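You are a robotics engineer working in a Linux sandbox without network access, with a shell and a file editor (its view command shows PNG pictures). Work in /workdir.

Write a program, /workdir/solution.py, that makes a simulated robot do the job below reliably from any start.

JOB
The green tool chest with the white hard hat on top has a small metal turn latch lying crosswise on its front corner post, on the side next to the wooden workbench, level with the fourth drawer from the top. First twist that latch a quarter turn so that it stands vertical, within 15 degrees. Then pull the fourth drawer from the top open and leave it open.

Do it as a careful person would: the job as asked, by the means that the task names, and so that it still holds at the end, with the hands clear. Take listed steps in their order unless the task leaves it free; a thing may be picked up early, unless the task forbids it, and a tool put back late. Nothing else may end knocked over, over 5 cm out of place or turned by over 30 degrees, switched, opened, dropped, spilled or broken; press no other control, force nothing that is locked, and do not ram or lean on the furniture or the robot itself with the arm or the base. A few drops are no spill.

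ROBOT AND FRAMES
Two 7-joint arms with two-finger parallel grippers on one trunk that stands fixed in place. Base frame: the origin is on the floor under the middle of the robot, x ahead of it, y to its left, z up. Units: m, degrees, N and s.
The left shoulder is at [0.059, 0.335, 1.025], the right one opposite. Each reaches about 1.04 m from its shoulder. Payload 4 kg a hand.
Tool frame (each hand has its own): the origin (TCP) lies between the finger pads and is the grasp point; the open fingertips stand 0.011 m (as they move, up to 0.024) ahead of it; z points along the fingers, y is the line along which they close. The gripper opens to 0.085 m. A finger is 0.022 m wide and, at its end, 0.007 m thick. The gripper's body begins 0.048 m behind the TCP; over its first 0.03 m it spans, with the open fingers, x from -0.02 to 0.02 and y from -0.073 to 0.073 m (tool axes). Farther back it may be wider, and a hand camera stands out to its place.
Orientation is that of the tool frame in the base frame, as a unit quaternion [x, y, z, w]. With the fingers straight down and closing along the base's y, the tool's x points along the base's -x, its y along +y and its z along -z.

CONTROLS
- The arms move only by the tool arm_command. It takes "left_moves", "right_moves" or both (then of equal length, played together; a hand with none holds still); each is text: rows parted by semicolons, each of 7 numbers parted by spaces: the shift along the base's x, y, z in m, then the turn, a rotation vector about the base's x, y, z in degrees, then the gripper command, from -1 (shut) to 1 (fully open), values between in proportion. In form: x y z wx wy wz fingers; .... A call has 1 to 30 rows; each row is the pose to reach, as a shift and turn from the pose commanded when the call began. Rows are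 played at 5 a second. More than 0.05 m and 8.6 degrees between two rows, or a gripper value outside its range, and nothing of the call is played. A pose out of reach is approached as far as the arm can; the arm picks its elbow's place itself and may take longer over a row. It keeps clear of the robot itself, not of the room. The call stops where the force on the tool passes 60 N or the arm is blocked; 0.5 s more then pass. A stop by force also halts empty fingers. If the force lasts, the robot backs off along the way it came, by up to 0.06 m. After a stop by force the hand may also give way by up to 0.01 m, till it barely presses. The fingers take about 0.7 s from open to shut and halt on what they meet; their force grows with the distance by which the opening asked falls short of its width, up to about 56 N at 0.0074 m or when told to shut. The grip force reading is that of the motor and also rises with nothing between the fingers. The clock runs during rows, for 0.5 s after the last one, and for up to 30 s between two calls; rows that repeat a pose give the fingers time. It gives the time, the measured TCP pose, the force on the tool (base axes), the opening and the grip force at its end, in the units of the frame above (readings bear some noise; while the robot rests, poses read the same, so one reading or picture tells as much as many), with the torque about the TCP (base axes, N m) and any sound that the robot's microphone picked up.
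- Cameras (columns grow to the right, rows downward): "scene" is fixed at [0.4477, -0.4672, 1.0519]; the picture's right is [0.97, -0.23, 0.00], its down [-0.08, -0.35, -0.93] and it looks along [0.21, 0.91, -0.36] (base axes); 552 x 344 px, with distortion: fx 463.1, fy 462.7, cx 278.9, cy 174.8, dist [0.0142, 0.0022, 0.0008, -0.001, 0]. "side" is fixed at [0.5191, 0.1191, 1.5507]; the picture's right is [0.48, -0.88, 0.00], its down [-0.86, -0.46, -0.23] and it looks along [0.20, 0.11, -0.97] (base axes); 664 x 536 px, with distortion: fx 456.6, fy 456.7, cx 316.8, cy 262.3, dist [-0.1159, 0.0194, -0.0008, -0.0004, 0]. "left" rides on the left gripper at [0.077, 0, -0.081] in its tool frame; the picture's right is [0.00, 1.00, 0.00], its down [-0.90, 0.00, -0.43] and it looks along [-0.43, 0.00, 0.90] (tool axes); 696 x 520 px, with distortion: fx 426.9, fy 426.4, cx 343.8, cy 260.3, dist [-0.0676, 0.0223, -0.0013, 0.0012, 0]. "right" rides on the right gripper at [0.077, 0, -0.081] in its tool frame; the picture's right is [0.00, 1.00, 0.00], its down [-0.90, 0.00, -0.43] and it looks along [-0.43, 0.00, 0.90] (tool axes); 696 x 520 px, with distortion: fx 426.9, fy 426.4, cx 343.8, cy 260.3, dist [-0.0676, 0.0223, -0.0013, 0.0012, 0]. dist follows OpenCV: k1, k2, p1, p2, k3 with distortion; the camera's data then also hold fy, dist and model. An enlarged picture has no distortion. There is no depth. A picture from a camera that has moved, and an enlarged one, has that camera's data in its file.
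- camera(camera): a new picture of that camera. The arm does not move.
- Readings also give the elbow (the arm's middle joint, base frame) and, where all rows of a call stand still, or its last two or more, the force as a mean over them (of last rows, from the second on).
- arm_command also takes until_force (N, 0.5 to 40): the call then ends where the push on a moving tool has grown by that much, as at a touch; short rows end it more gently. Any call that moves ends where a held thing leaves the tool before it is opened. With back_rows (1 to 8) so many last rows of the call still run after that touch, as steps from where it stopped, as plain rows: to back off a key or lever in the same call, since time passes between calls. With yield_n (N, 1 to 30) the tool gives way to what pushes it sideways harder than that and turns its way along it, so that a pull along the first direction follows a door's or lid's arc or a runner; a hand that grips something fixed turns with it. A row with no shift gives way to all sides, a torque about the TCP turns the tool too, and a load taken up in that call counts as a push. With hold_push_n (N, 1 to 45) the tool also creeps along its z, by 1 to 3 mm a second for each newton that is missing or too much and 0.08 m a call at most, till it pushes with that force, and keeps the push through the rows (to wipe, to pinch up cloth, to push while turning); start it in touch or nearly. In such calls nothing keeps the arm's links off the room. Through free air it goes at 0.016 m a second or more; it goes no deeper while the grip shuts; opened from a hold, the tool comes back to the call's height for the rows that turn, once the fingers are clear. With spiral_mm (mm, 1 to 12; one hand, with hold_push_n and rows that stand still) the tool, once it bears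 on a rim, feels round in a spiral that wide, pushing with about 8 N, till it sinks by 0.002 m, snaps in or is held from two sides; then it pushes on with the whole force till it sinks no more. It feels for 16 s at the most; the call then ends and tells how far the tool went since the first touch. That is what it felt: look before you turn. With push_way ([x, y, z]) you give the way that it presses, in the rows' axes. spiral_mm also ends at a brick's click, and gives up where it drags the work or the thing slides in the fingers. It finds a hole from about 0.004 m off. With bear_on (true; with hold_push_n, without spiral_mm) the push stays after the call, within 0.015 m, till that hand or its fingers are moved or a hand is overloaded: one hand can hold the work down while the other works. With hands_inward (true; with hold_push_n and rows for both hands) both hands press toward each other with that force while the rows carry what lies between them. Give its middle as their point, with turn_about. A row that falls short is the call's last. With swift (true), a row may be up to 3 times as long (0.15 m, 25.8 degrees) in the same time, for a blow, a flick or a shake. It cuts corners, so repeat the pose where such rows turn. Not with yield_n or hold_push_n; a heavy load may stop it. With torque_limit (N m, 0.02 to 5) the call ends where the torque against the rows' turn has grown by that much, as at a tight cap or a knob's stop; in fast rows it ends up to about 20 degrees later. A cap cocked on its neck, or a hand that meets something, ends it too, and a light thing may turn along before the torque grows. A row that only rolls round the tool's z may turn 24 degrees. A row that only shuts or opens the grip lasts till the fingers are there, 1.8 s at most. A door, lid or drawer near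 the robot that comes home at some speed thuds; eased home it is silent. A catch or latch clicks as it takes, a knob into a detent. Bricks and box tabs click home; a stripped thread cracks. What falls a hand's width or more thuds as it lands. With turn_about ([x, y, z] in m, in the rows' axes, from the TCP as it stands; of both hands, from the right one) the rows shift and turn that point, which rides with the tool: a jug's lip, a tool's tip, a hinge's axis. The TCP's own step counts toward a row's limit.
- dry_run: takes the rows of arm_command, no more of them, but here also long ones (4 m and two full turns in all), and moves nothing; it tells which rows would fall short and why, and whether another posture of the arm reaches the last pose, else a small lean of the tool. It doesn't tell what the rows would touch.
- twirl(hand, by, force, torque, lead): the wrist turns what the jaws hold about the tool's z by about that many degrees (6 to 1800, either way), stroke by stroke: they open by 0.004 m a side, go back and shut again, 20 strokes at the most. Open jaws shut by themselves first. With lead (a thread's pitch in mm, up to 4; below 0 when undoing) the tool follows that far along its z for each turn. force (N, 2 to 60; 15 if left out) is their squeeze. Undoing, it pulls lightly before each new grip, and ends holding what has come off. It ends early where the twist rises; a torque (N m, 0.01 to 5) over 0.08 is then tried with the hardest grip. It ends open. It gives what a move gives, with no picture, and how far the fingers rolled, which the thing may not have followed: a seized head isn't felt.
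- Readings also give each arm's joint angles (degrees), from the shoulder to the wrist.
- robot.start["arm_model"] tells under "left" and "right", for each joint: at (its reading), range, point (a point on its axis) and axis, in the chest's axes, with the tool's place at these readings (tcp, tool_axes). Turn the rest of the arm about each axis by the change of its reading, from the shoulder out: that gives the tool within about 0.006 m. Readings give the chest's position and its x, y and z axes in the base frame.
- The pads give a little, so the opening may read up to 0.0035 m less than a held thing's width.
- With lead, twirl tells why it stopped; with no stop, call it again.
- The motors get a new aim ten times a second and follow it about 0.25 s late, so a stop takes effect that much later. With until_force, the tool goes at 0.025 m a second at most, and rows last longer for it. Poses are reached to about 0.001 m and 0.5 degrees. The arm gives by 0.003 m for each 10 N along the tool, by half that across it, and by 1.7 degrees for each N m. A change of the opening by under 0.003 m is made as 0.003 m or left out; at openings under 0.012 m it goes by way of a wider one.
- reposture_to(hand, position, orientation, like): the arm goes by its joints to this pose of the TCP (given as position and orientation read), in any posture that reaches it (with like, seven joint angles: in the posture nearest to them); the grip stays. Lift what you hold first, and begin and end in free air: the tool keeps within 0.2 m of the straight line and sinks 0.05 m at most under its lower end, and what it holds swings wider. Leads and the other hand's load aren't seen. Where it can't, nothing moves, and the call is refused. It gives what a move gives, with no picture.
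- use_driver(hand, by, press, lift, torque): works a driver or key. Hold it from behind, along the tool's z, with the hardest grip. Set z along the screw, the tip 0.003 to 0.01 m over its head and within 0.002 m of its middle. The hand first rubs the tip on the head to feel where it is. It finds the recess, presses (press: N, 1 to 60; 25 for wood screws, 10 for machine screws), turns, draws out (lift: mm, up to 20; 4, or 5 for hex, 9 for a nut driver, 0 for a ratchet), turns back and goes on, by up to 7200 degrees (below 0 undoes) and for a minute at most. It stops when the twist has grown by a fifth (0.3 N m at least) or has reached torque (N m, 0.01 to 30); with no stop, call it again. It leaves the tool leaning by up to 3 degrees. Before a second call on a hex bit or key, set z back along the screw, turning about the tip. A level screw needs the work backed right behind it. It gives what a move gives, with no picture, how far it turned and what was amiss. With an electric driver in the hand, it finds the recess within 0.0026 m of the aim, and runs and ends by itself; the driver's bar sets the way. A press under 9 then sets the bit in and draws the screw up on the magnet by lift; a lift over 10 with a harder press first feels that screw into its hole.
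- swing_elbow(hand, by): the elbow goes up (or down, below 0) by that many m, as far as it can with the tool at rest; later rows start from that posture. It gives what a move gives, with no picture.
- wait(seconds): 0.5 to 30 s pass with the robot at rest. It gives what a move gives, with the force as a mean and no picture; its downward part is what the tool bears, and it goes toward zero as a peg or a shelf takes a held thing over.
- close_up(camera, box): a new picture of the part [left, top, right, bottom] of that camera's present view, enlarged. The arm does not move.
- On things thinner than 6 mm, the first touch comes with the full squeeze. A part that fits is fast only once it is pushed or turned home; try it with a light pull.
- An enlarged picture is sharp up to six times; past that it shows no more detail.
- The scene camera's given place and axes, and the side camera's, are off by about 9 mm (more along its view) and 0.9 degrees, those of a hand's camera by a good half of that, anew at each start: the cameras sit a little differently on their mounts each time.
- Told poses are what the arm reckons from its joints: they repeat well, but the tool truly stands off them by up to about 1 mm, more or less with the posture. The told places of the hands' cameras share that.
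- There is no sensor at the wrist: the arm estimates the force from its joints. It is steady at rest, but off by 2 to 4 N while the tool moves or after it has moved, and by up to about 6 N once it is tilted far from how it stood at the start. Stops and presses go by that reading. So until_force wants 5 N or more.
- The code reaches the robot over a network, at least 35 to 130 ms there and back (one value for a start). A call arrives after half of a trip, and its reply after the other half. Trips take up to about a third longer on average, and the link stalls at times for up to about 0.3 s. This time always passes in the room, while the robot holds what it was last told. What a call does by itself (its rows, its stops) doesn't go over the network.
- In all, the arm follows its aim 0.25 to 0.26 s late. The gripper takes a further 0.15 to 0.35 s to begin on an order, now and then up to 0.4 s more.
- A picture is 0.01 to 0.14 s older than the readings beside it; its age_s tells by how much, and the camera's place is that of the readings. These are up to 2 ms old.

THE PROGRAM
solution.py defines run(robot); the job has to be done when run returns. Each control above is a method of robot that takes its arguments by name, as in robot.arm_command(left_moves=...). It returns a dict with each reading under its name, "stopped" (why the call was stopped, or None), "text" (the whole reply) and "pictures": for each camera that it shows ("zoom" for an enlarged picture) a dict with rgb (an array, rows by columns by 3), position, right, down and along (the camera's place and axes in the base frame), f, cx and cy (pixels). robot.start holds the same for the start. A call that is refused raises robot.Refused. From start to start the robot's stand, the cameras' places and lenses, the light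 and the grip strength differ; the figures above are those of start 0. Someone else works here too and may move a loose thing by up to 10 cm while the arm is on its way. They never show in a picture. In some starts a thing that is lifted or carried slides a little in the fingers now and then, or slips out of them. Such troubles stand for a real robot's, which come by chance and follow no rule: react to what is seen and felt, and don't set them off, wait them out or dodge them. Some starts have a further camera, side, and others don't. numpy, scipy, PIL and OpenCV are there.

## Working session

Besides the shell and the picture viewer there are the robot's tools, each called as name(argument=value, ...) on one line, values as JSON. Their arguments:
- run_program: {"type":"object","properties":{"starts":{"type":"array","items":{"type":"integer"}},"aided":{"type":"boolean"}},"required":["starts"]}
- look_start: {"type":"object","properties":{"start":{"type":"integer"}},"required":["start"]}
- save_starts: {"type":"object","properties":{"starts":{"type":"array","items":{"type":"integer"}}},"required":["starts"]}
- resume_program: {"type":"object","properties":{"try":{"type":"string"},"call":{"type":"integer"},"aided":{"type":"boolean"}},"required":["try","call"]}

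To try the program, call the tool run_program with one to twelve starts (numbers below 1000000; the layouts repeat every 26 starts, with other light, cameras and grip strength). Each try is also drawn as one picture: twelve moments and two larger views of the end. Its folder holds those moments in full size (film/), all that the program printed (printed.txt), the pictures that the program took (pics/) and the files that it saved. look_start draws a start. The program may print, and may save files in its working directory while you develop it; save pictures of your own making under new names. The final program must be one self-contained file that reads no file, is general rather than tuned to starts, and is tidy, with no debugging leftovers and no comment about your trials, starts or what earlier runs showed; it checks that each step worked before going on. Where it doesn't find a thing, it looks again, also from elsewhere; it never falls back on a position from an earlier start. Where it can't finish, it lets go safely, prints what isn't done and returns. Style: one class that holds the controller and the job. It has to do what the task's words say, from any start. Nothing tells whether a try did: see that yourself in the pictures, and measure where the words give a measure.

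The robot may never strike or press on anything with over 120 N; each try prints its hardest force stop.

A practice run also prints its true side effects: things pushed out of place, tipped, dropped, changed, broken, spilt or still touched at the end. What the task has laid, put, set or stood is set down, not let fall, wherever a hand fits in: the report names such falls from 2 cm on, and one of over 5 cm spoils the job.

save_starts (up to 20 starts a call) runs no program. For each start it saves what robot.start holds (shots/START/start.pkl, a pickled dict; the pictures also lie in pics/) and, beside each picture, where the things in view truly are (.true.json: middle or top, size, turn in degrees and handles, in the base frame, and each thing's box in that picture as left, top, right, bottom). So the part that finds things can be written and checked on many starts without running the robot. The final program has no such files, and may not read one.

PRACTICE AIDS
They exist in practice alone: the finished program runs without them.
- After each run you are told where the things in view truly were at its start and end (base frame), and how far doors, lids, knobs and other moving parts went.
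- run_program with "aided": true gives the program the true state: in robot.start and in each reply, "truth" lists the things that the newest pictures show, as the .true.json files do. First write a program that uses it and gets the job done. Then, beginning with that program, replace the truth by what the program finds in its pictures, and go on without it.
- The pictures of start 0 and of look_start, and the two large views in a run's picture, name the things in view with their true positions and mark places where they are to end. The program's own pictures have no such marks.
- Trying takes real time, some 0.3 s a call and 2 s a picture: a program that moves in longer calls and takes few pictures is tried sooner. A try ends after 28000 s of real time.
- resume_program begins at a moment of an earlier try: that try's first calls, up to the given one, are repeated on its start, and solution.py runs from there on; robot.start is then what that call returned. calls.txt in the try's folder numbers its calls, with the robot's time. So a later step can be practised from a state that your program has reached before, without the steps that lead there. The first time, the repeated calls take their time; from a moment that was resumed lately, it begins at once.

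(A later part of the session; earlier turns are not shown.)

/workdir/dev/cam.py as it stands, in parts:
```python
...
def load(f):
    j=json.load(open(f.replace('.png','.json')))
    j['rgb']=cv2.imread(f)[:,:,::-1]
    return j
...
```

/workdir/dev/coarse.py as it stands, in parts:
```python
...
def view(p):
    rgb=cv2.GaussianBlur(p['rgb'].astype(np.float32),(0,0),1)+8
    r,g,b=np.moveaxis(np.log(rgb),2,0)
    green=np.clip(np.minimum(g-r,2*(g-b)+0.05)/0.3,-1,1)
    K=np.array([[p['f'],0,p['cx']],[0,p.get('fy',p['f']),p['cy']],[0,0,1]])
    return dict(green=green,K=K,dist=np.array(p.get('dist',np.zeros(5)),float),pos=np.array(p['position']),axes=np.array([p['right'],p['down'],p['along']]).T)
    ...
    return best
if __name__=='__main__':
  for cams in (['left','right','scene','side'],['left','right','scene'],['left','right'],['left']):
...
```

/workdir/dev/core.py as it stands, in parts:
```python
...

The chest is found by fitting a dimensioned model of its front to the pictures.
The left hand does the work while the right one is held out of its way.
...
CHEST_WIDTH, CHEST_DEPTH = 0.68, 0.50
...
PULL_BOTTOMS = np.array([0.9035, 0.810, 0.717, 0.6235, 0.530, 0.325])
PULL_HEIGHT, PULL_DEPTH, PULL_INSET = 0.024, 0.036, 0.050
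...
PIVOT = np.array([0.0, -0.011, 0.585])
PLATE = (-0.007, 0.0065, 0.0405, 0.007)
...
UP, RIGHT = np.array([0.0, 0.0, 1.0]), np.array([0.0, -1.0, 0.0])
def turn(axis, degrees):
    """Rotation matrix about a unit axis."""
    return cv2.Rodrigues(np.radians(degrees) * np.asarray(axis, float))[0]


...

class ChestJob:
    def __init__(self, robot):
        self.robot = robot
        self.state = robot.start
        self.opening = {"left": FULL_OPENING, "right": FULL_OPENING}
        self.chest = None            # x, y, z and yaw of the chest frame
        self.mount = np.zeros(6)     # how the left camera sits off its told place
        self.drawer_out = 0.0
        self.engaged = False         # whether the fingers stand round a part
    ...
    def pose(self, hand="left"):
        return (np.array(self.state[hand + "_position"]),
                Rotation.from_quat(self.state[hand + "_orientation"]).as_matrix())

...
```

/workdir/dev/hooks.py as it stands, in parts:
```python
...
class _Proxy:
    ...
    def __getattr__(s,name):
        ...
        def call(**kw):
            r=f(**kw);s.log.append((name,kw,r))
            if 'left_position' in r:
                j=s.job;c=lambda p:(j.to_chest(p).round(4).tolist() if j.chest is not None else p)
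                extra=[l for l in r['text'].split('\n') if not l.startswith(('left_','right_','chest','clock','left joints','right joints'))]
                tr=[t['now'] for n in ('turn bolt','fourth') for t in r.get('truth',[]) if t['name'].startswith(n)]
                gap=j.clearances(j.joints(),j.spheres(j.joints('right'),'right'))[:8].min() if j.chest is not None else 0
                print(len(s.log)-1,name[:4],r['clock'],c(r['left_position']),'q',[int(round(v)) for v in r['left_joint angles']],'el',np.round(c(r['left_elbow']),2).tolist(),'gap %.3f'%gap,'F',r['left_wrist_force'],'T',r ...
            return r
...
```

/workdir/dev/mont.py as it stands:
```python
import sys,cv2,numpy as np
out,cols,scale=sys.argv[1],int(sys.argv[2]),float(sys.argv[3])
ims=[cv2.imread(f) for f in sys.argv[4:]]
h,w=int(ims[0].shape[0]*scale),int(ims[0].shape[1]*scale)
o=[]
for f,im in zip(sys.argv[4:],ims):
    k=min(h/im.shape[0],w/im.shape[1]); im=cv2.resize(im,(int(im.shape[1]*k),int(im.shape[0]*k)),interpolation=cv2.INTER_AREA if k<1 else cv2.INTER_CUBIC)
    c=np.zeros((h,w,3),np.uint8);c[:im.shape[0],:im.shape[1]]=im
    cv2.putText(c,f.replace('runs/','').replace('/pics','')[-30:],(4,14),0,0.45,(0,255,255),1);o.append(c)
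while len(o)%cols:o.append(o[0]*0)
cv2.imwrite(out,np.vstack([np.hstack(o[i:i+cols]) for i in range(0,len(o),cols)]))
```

View /workdir/v1.png

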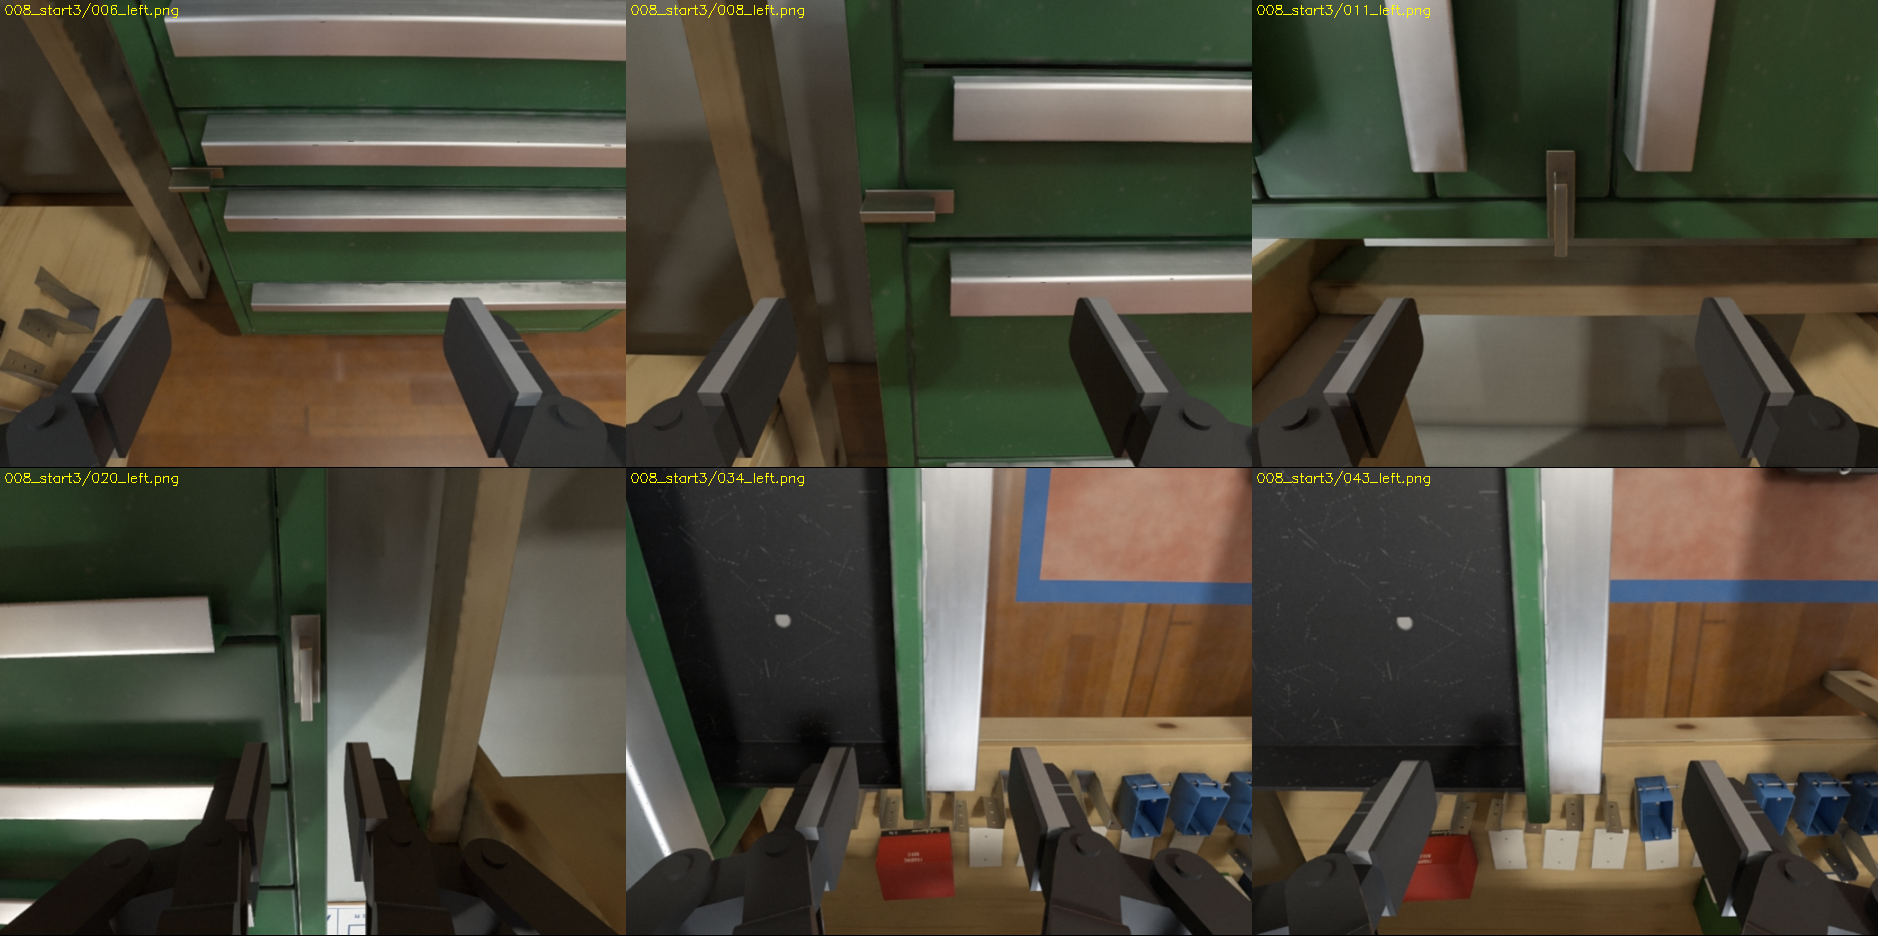

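```bash
cd /workdir && for k in 3 4; do f=""; for d in runs/007_start{1,2} runs/008_start*; do f="$f $(ls $d/pics/*left.png | tail -6 | sed -n ${k}p)"; done; python dev/mont.py v$k.png 4 0.66 $f; done
```

```text
(no output)
```

View /workdir/v3.png

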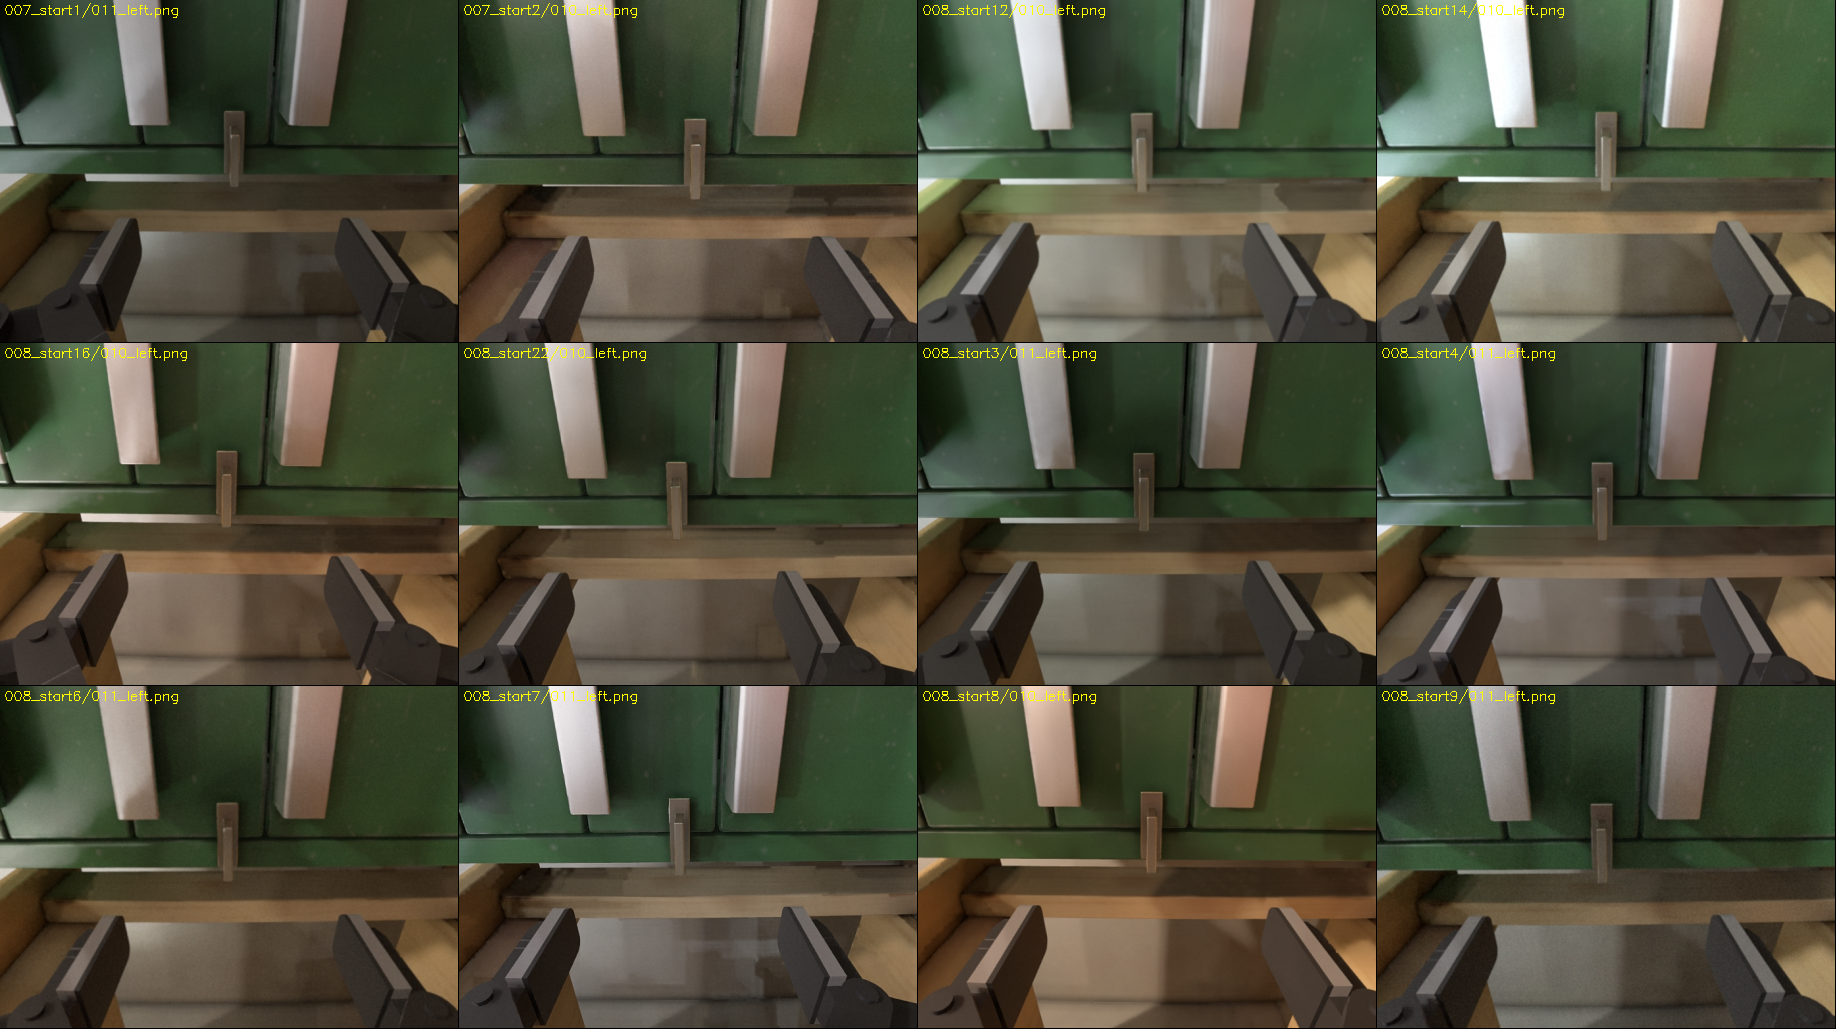

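View /workdir/v4.png

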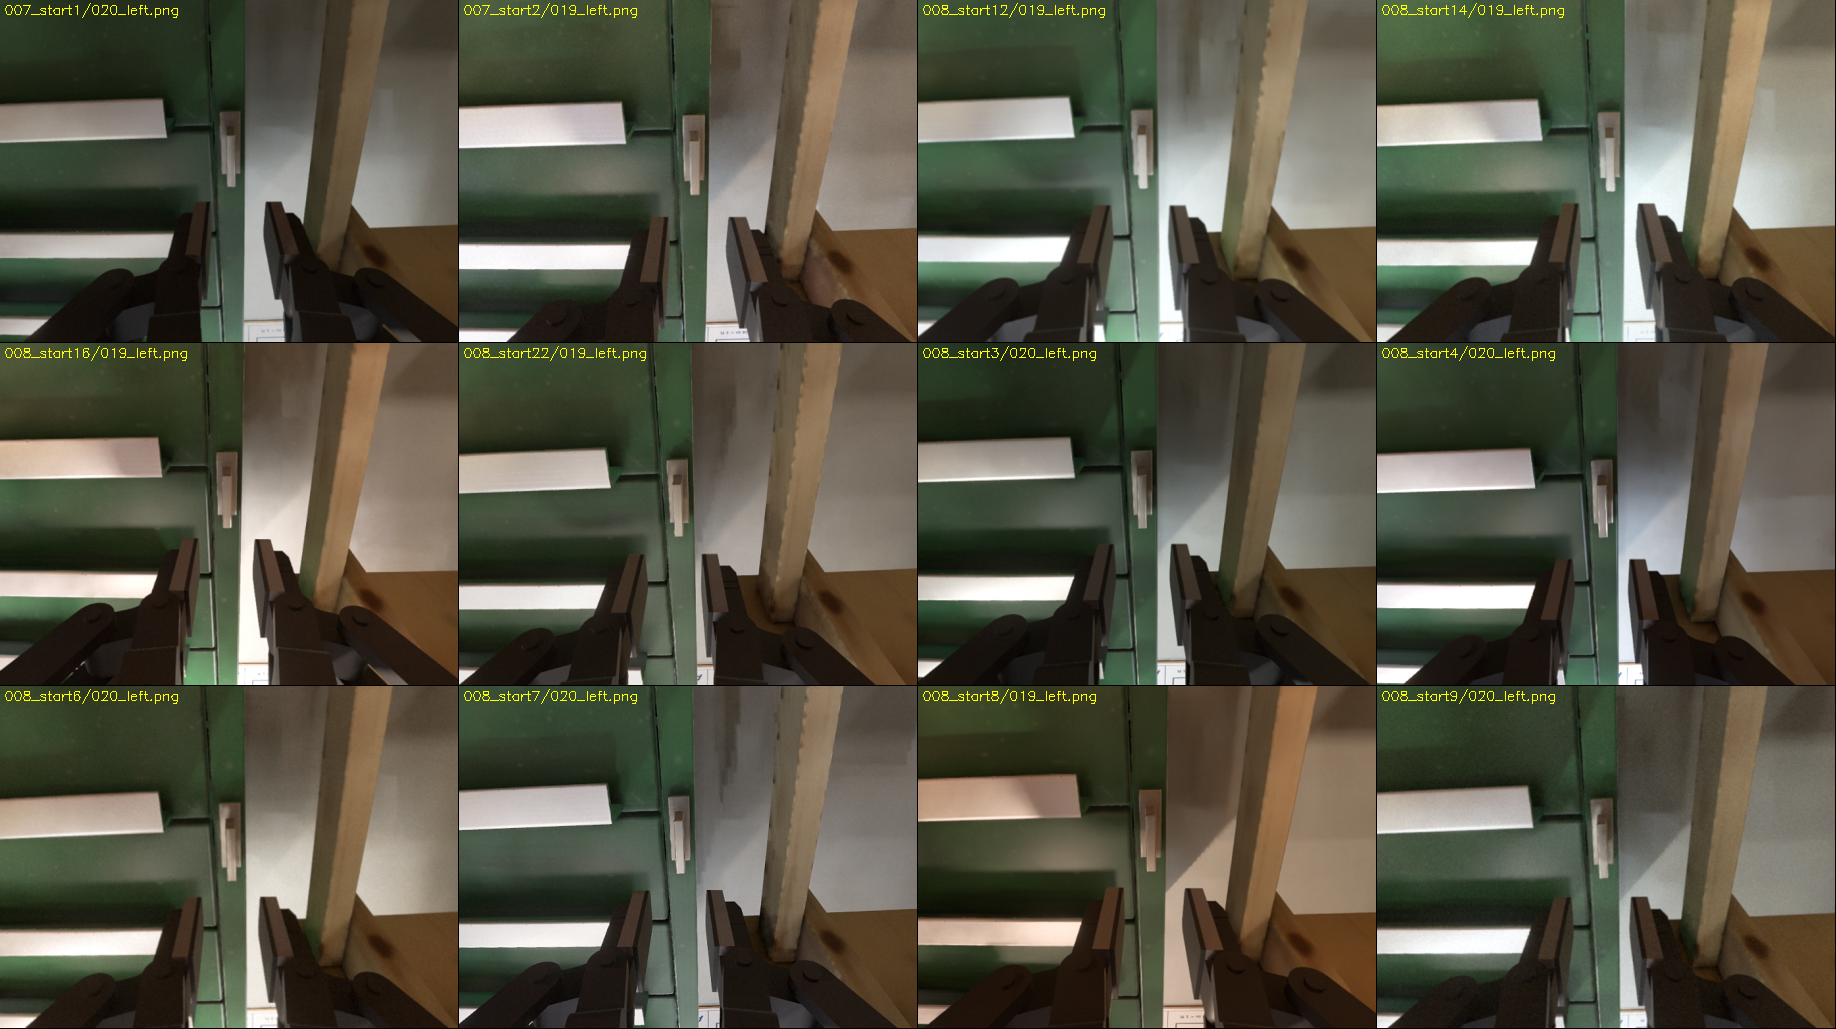

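```bash
cd /workdir && cat > dev/fit.py <<'E'
import numpy as np,cv2,pickle,glob,sys,time
from scipy.ndimage import gaussian_filter1d,map_coordinates
from scipy.optimize import least_squares
sys.path.insert(0,'dev')
exec(open('dev/core.py').read().split('class ChestJob')[0])
def prepare(picture):
    rgb = cv2.GaussianBlur(picture["rgb"].astype(np.float32), (0, 0), 1.0)
    red, green, blue = np.moveaxis(np.log(rgb + 8), 2, 0)
    return {
        "paint": np.clip(np.minimum(green - red, 2 * (green - blue) + 0.05) / 0.3, -1, 1),
        "bright": rgb[..., 0], "bare": rgb[..., 0] - rgb[..., 1], "rgb":picture['rgb'],
        "lens": np.array([[picture["f"], 0, picture["cx"]], [0, picture.get("fy", picture["f"]), picture["cy"]], [0, 0, 1]]),
        "dist": np.array(picture.get("dist", np.zeros(5)), float),
        "position": np.array(picture["position"]),
        "axes": np.transpose([picture["right"], picture["down"], picture["along"]])}
def project(view,points,fit):
    base=points@turn(UP,np.degrees(fit[3])).T+fit[:3]
    local=((base-view['position'])@view['axes']-fit[4:7])@cv2.Rodrigues(fit[7:])[0]
    flat=local[:,:2]/np.maximum(local[:,2:],0.01)
    r=(flat**2).sum(1);x,y=flat.T
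    k1,k2,p1,p2,k3=view['dist']
    s=1+k1*r+k2*r*r+k3*r**3
    d=np.c_[x*s+2*p1*x*y+p2*(r+2*x*x),y*s+p1*(r+2*y*y)+2*p2*x*y]
    px=d*view['lens'].diagonal()[:2]+view['lens'][:2,2]
    h,w=view['paint'].shape
    seen=(local[:,2]>0.03)&(r<1.5)&(y<0.08)&(px>4).all(1)&(px<[w-5,h-5]).all(1)
    return px,seen
def edges(eye):
    E=[]
    l,r=-PULL_INSET,PULL_INSET-CHEST_WIDTH
    for i,b in enumerate(PULL_BOTTOMS):
        t=b+PULL_HEIGHT;x=-PULL_DEPTH
        E.append((f'bot{i}','bright',[x,l-0.005,b],[x,-0.35,b],-UP,30))
        if eye[2]<t:E.append((f'top{i}','bright',[x,l-0.005,t],[x,-0.35,t],UP,30))
        E.append((f'end{i}','bright',[x,l,b+0.004],[x,l,t-0.004],-RIGHT,8))
    if eye[1]<0:E.append(('sil','bare',[0,0,0.3],[0,0,0.9],RIGHT,40))
    x,tail,ln,hw=PLATE
    P=PIVOT*[0,1,1]+[x,0,0]
    E.append(('tip','bare',P+ln*RIGHT+0.6*hw*UP,P+ln*RIGHT-0.6*hw*UP,RIGHT,4))
    if abs(eye[2]-PIVOT[2])<0.02:
        E.append(('pu','bare',P+hw*UP,P+(ln-0.003)*RIGHT+hw*UP,UP,8))
        E.append(('pd','bare',P-hw*UP,P+(ln-0.003)*RIGHT-hw*UP,-UP,8))
    return E
def match(view,fit,reach,use=None):
    eye=(view['position']-fit[:3])@turn(UP,np.degrees(fit[3]))
    out=[]
    for name,ch,a,b,outw,n in edges(eye):
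        if use and not name.startswith(use):continue
        P=np.linspace(a,b,n);t=np.subtract(b,a);t=t/np.linalg.norm(t)
        px,seen=project(view,P,fit)
        if not seen.any():continue
        P=P[seen];px=px[seen]
        tang=project(view,P+0.001*t,fit)[0]-px;o=project(view,P+0.001*outw,fit)[0]-px
        nrm=tang[:,::-1]*[1,-1];nrm/=np.linalg.norm(nrm,axis=1)[:,None]
        across=(nrm*o).sum(1);nrm*=np.sign(across)[:,None]
        off=np.arange(-reach,reach+0.01,0.25)
        pad=np.arange(-reach-3,reach+3.01,0.25)
        S=px[:,None]+nrm[:,None]*pad[:,None]
        prof=map_coordinates(view[ch],[S[...,1],S[...,0]],order=1,mode='nearest')
        d=-4*gaussian_filter1d(prof,3,axis=1,order=1)[:,12:-12]
        k=d.argmax(1);ok=(d.max(1)>(4 if ch=='bright' else 1.5))&(k>0)&(k<len(off)-1)
        if ok.any():out.append((name,P[ok],(px+nrm*off[k][:,None])[ok],nrm[ok],np.abs(across)[ok],d.max(1)[ok]))
    return out
SIG=np.array([1,1,0.0005,1,0.005,0.005,0.005,0.01,0.01,0.01])
def refine(views,fit,reaches=(20,10,4,3),use=None):
    for reach in reaches:
        M=[[np.concatenate(c) for c in list(zip(*m))[1:4]] if m else None for m in (match(v,fit,reach,use) for v in views)]
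        def res(f):
            r=np.concatenate([((project(v,m[0],f)[0]-m[1])*m[2]).sum(1) for v,m in zip(views,M) if m])
            c=reach/4
            r=np.sign(r)*c*np.sqrt(np.log1p((r/c)**2))
            return np.r_[r/1.5,(f-np.r_[fit[:2],0,fit[3],np.zeros(6)])/SIG]
        fit=least_squares(res,fit,x_scale=0.01).x
    return fit
def truth(start):
    b=[t for t in start['truth'] if t['name'].startswith('turn bolt')][0]
    yaw=np.arctan2(b['axis'][1],b['axis'][0])
    p=np.array(b['pivot'])+turn(UP,np.degrees(yaw))@[0.004,0.011,0]
    return np.array([p[0],p[1],0,yaw])
def runs():
    for f in sorted(glob.glob('runs/00[78]_start*/log.pkl')):
        L=pickle.load(open(f,'rb'))
        yield f.split('/')[1],truth(L[0][2]),L,[prepare(r['pictures']['left']) for n,k,r in L if n=='camera']
if __name__=='__main__':
    np.set_printoptions(precision=2,suppress=True,linewidth=200)
    R={}
    for name,T,L,V in runs():
        t0=time.time()
        f=refine(V[:3],np.r_[T,np.zeros(6)],use=('bot','end','top'))
        A=turn(UP,np.degrees(T[3]))
        print(name,((f[:3]-T[:3])@A*1000),'%.2f'%np.degrees(f[3]-T[3]),f[4:7]*1000,np.degrees(f[7:]),'%.2f'%(time.time()-t0))
        for i,v in enumerate(V[:4]):
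            for nm,P,px,n,sc,st in match(v,f,4):
                R.setdefault((i,nm),[]).append((np.median(((px-project(v,P,f)[0])*n).sum(1)/sc),len(P),np.median(st),np.median(sc)))
    for k,r in R.items():
        r=np.array(r);print(k,len(r),'mm %.2f +- %.2f'%(r[:,0].mean(),r[:,0].std()),'n %.0f'%r[:,1].mean(),'strength %.1f min %.1f'%(r[:,2].mean(),r[:,2].min()),'px/mm %.2f'%r[:,3].mean())
E
python dev/fit.py
```

```text
007_start1 [-2.15 -0.03  0.1 ] -0.06 [-6.28  1.81 -5.63] [-0.42  0.32  0.09] 0.27
007_start2 [0.31 0.76 0.05] -0.19 [-6.4  -2.53  7.09] [ 0.21  0.15 -0.04] 0.13
007_start5 [-1.18  0.3   0.13] -0.12 [ 1.71  3.91 11.72] [-0.13  0.42 -0.37] 0.27
008_start12 [-1.72  1.39  0.01] 0.04 [2.14 1.82 3.63] [ 0.26 -0.23  0.05] 0.13
008_start14 [0.07 2.17 0.97] -0.01 [-2.56  1.26  4.75] [-0.33  0.13  0.18] 0.11
008_start16 [0.75 0.92 0.38] -0.30 [-1.67  5.02 -0.93] [ 0.14  0.47 -0.53] 0.11
008_start22 [-0.01  1.41  0.51] -0.05 [ 4.37 -1.01  0.32] [0.21 0.25 0.55] 0.14
008_start3 [-0.41  0.69 -0.32] -0.08 [0.11 2.85 1.09] [-0.15  0.18  0.2 ] 0.12
008_start4 [0.36 0.69 0.  ] -0.10 [ 1.31 -4.41  0.62] [-0.26 -0.23  0.07] 0.09
008_start6 [-1.    2.47  0.45] 0.02 [-2.3  -0.23  3.24] [0.28 0.09 0.45] 0.11
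008_start7 [-2.44  1.43  0.1 ] 0.19 [ 2.12  0.7  -2.09] [-0.65  0.25  0.6 ] 0.14
008_start8 [-0.56  0.91  0.07] -0.05 [-4.41  3.68  9.24] [-0.03 -0.01 -0.48] 0.13
008_start9 [-0.2   2.41 -0.33] 0.07 [ 0.96 -0.08  6.39] [0.58 0.06 0.58] 0.09
(0, 'bot2') 13 mm -0.01 +- 0.02 n 27 strength 27.1 min 21.0 px/mm 1.72
(0, 'end2') 13 mm 0.14 +- 0.09 n 8 strength 26.8 min 20.7 px/mm 1.83
(0, 'bot3') 13 mm 0.27 +- 0.55 n 30 strength 24.4 min 18.9 px/mm 0.98
(0, 'end3') 13 mm 0.08 +- 0.11 n 8 strength 23.6 min 18.4 px/mm 1.37
(0, 'bot4') 13 mm 0.51 +- 1.21 n 30 strength 20.5 min 16.6 px/mm 0.63
(0, 'end4') 13 mm -0.05 +- 0.17 n 8 strength 17.3 min 13.0 px/mm 1.09
(0, 'sil') 13 mm 0.89 +- 0.21 n 19 strength 6.5 min 5.1 px/mm 1.08
(0, 'tip') 13 mm 0.03 +- 0.20 n 4 strength 8.2 min 5.8 px/mm 1.16
(1, 'bot3') 13 mm -0.02 +- 0.06 n 13 strength 28.0 min 23.3 px/mm 2.58
(1, 'end3') 13 mm -0.09 +- 0.07 n 8 strength 30.9 min 25.0 px/mm 2.71
(1, 'sil') 13 mm 1.02 +- 0.19 n 9 strength 5.5 min 4.3 px/mm 2.11
(1, 'tip') 13 mm 0.67 +- 0.14 n 4 strength 8.8 min 6.7 px/mm 2.08
(2, 'bot2') 2 mm -1.41 +- 0.02 n 2 strength 24.7 min 24.2 px/mm 2.36
(2, 'end2') 1 mm 0.00 +- 0.00 n 3 strength 25.8 min 25.8 px/mm 2.43
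(2, 'bot3') 13 mm -0.32 +- 0.24 n 6 strength 21.8 min 18.0 px/mm 2.89
(2, 'top3') 13 mm -0.29 +- 0.21 n 6 strength 34.2 min 26.4 px/mm 2.82
(2, 'end3') 13 mm -0.04 +- 0.04 n 8 strength 26.2 min 19.3 px/mm 2.59
(2, 'bot4') 13 mm -0.03 +- 0.04 n 6 strength 24.6 min 20.1 px/mm 2.84
(2, 'end4') 13 mm 0.05 +- 0.05 n 8 strength 20.8 min 16.6 px/mm 2.59
(2, 'sil') 13 mm 0.62 +- 0.26 n 23 strength 5.5 min 4.1 px/mm 1.78
(2, 'tip') 13 mm 0.25 +- 0.15 n 4 strength 7.1 min 4.6 px/mm 2.30
(2, 'pu') 13 mm -0.02 +- 0.11 n 8 strength 5.2 min 4.2 px/mm 2.22
(2, 'pd') 13 mm 0.63 +- 0.18 n 8 strength 4.0 min 3.1 px/mm 2.22
(3, 'bot4') 13 mm 0.17 +- 0.43 n 8 strength 26.4 min 20.6 px/mm 2.82
(3, 'top4') 12 mm -0.69 +- 0.33 n 9 strength 44.2 min 35.8 px/mm 2.47
(3, 'end4') 13 mm -0.64 +- 0.48 n 8 strength 37.1 min 29.5 px/mm 2.69
(3, 'sil') 11 mm 1.44 +- 0.23 n 6 strength 3.7 min 2.2 px/mm 2.25
```

```bash
cd /workdir && cat > dev/calib.py <<'E'
from fit import *
import fit as F
np.set_printoptions(precision=2,suppress=True,linewidth=200)
D=[]
for name,T,L,V in runs():
    f=refine(V[:3],np.r_[T,np.zeros(6)],use=('bot','end','top'))
    V=V[:4]
    D.append((name,T,V,f,[match(v,f,5) for v in V]))
names=['depth','inset','b2','b3','b4','h','sil','tip','pw','pz']
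def adj(nm,P,g):
    P=P.copy();k=nm[:3]
    if k in('bot','top','end'):
        P[:,0]-=g[0]
        if k=='end':P[:,1]-=g[1]
        else:P[:,2]+=g[int(nm[3])]+(g[5] if k=='top' else 0)
    elif k=='sil':P[:,1]+=g[6]
    elif k=='tip':P[:,1]-=g[7]
    elif k=='pu':P[:,2]+=g[8]+g[9]
    elif k=='pd':P[:,2]+=-g[8]+g[9]
    return P
def res(p):
    g=p[:10]*1e-3;R=[p[:10]/5]
    for i,(name,T,V,f,M) in enumerate(D):
        q=p[10+9*i:19+9*i]*1e-3
        ff=np.r_[T[:3]+q[6:],T[3],q[:6]]
        for j,(v,m) in enumerate(zip(V,M)):
            for nm,P,px,n,sc,st in m:
                if j==3 and nm in('tip','pu','pd'):continue
                if nm[:3] in('bot','top','end') and int(nm[3]) not in(2,3,4):continue
                r=((project(v,adj(nm,P,g),ff)[0]-px)*n).sum(1)
                R.append(np.sign(r)*np.sqrt(np.log1p(r**2))/np.sqrt(len(r)/4))
        R.append(q[:6]/SIG[4:]);R.append(q[6:]/0.0007)
    return np.concatenate(R)
p0=np.r_[np.zeros(10),np.concatenate([np.r_[d[3][4:]*1000,0,0,0] for d in D])]
s=least_squares(res,p0,max_nfev=20)
print(dict(zip(names,s.x[:10].round(2))));print(s.x[10:].reshape(-1,9));print(s.cost)
E
cd /workdir && time PYTHONPATH=dev python dev/calib.py
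```

```text
Traceback (most recent call last):
  File "/workdir/dev/calib.py", line 1, in <module>
    from fit import *
  File "/workdir/dev/fit.py", line 1, in <module>
    import numpy as np,cv2,pickle,glob,sys,time
ModuleNotFoundError: No module named 'cv2'

real	0m0.071s
user	0m0.091s
sys	0m0.024s
```

```bash
cd /workdir && time python dev/calib.py
```

```text
{'depth': np.float64(-0.53), 'inset': np.float64(-1.03), 'b2': np.float64(-0.07), 'b3': np.float64(0.21), 'b4': np.float64(0.13), 'h': np.float64(-0.8), 'sil': np.float64(-0.23), 'tip': np.float64(-0.58), 'pw': np.float64(0.25), 'pz': np.float64(-0.35)}
[[ -5.69   2.44  -2.02   4.73   3.65   1.15  -0.42  -1.25  -0.1 ]
 [ -5.59  -2.72   8.18   4.37   0.81  -2.56  -0.42  -0.19  -0.29]
 [  2.17   3.49  13.15  -0.06   6.13  -7.05  -1.12  -0.14  -0.13]
 [  1.96   1.51   4.82   7.22  -3.36   1.66  -0.32   0.67  -0.13]
 [ -2.42   0.87   5.75  -5.05   1.91   2.25   0.6    0.82   1.08]
 [ -1.2    4.69  -0.1    2.46   7.34 -11.48  -0.42   0.05   0.31]
 [  5.11  -1.5    1.73   3.78   2.68   8.67   0.02   0.23   0.23]
 [  0.53   2.47   2.19  -1.72   2.44   2.96  -0.32  -0.54  -0.6 ]
 [  1.56  -4.11   1.35  -2.91  -4.82  -1.08  -0.27  -0.14  -0.05]
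 [ -2.39  -0.61   4.36   6.44   1.97   7.64  -0.61   1.3    0.5 ]
 [  3.19   0.62   1.78  -1.36   0.65  10.46  -0.13  -0.05  -0.07]
 [ -4.14   3.05  10.21  -0.21  -0.44  -8.15  -0.57   0.04  -0.05]
 [  1.54  -0.32   7.56   9.69  -0.22   8.46  -0.21   1.25  -0.74]]
125.42535537262995
real	0m51.940s
user	0m55.003s
sys	0m0.396s
```

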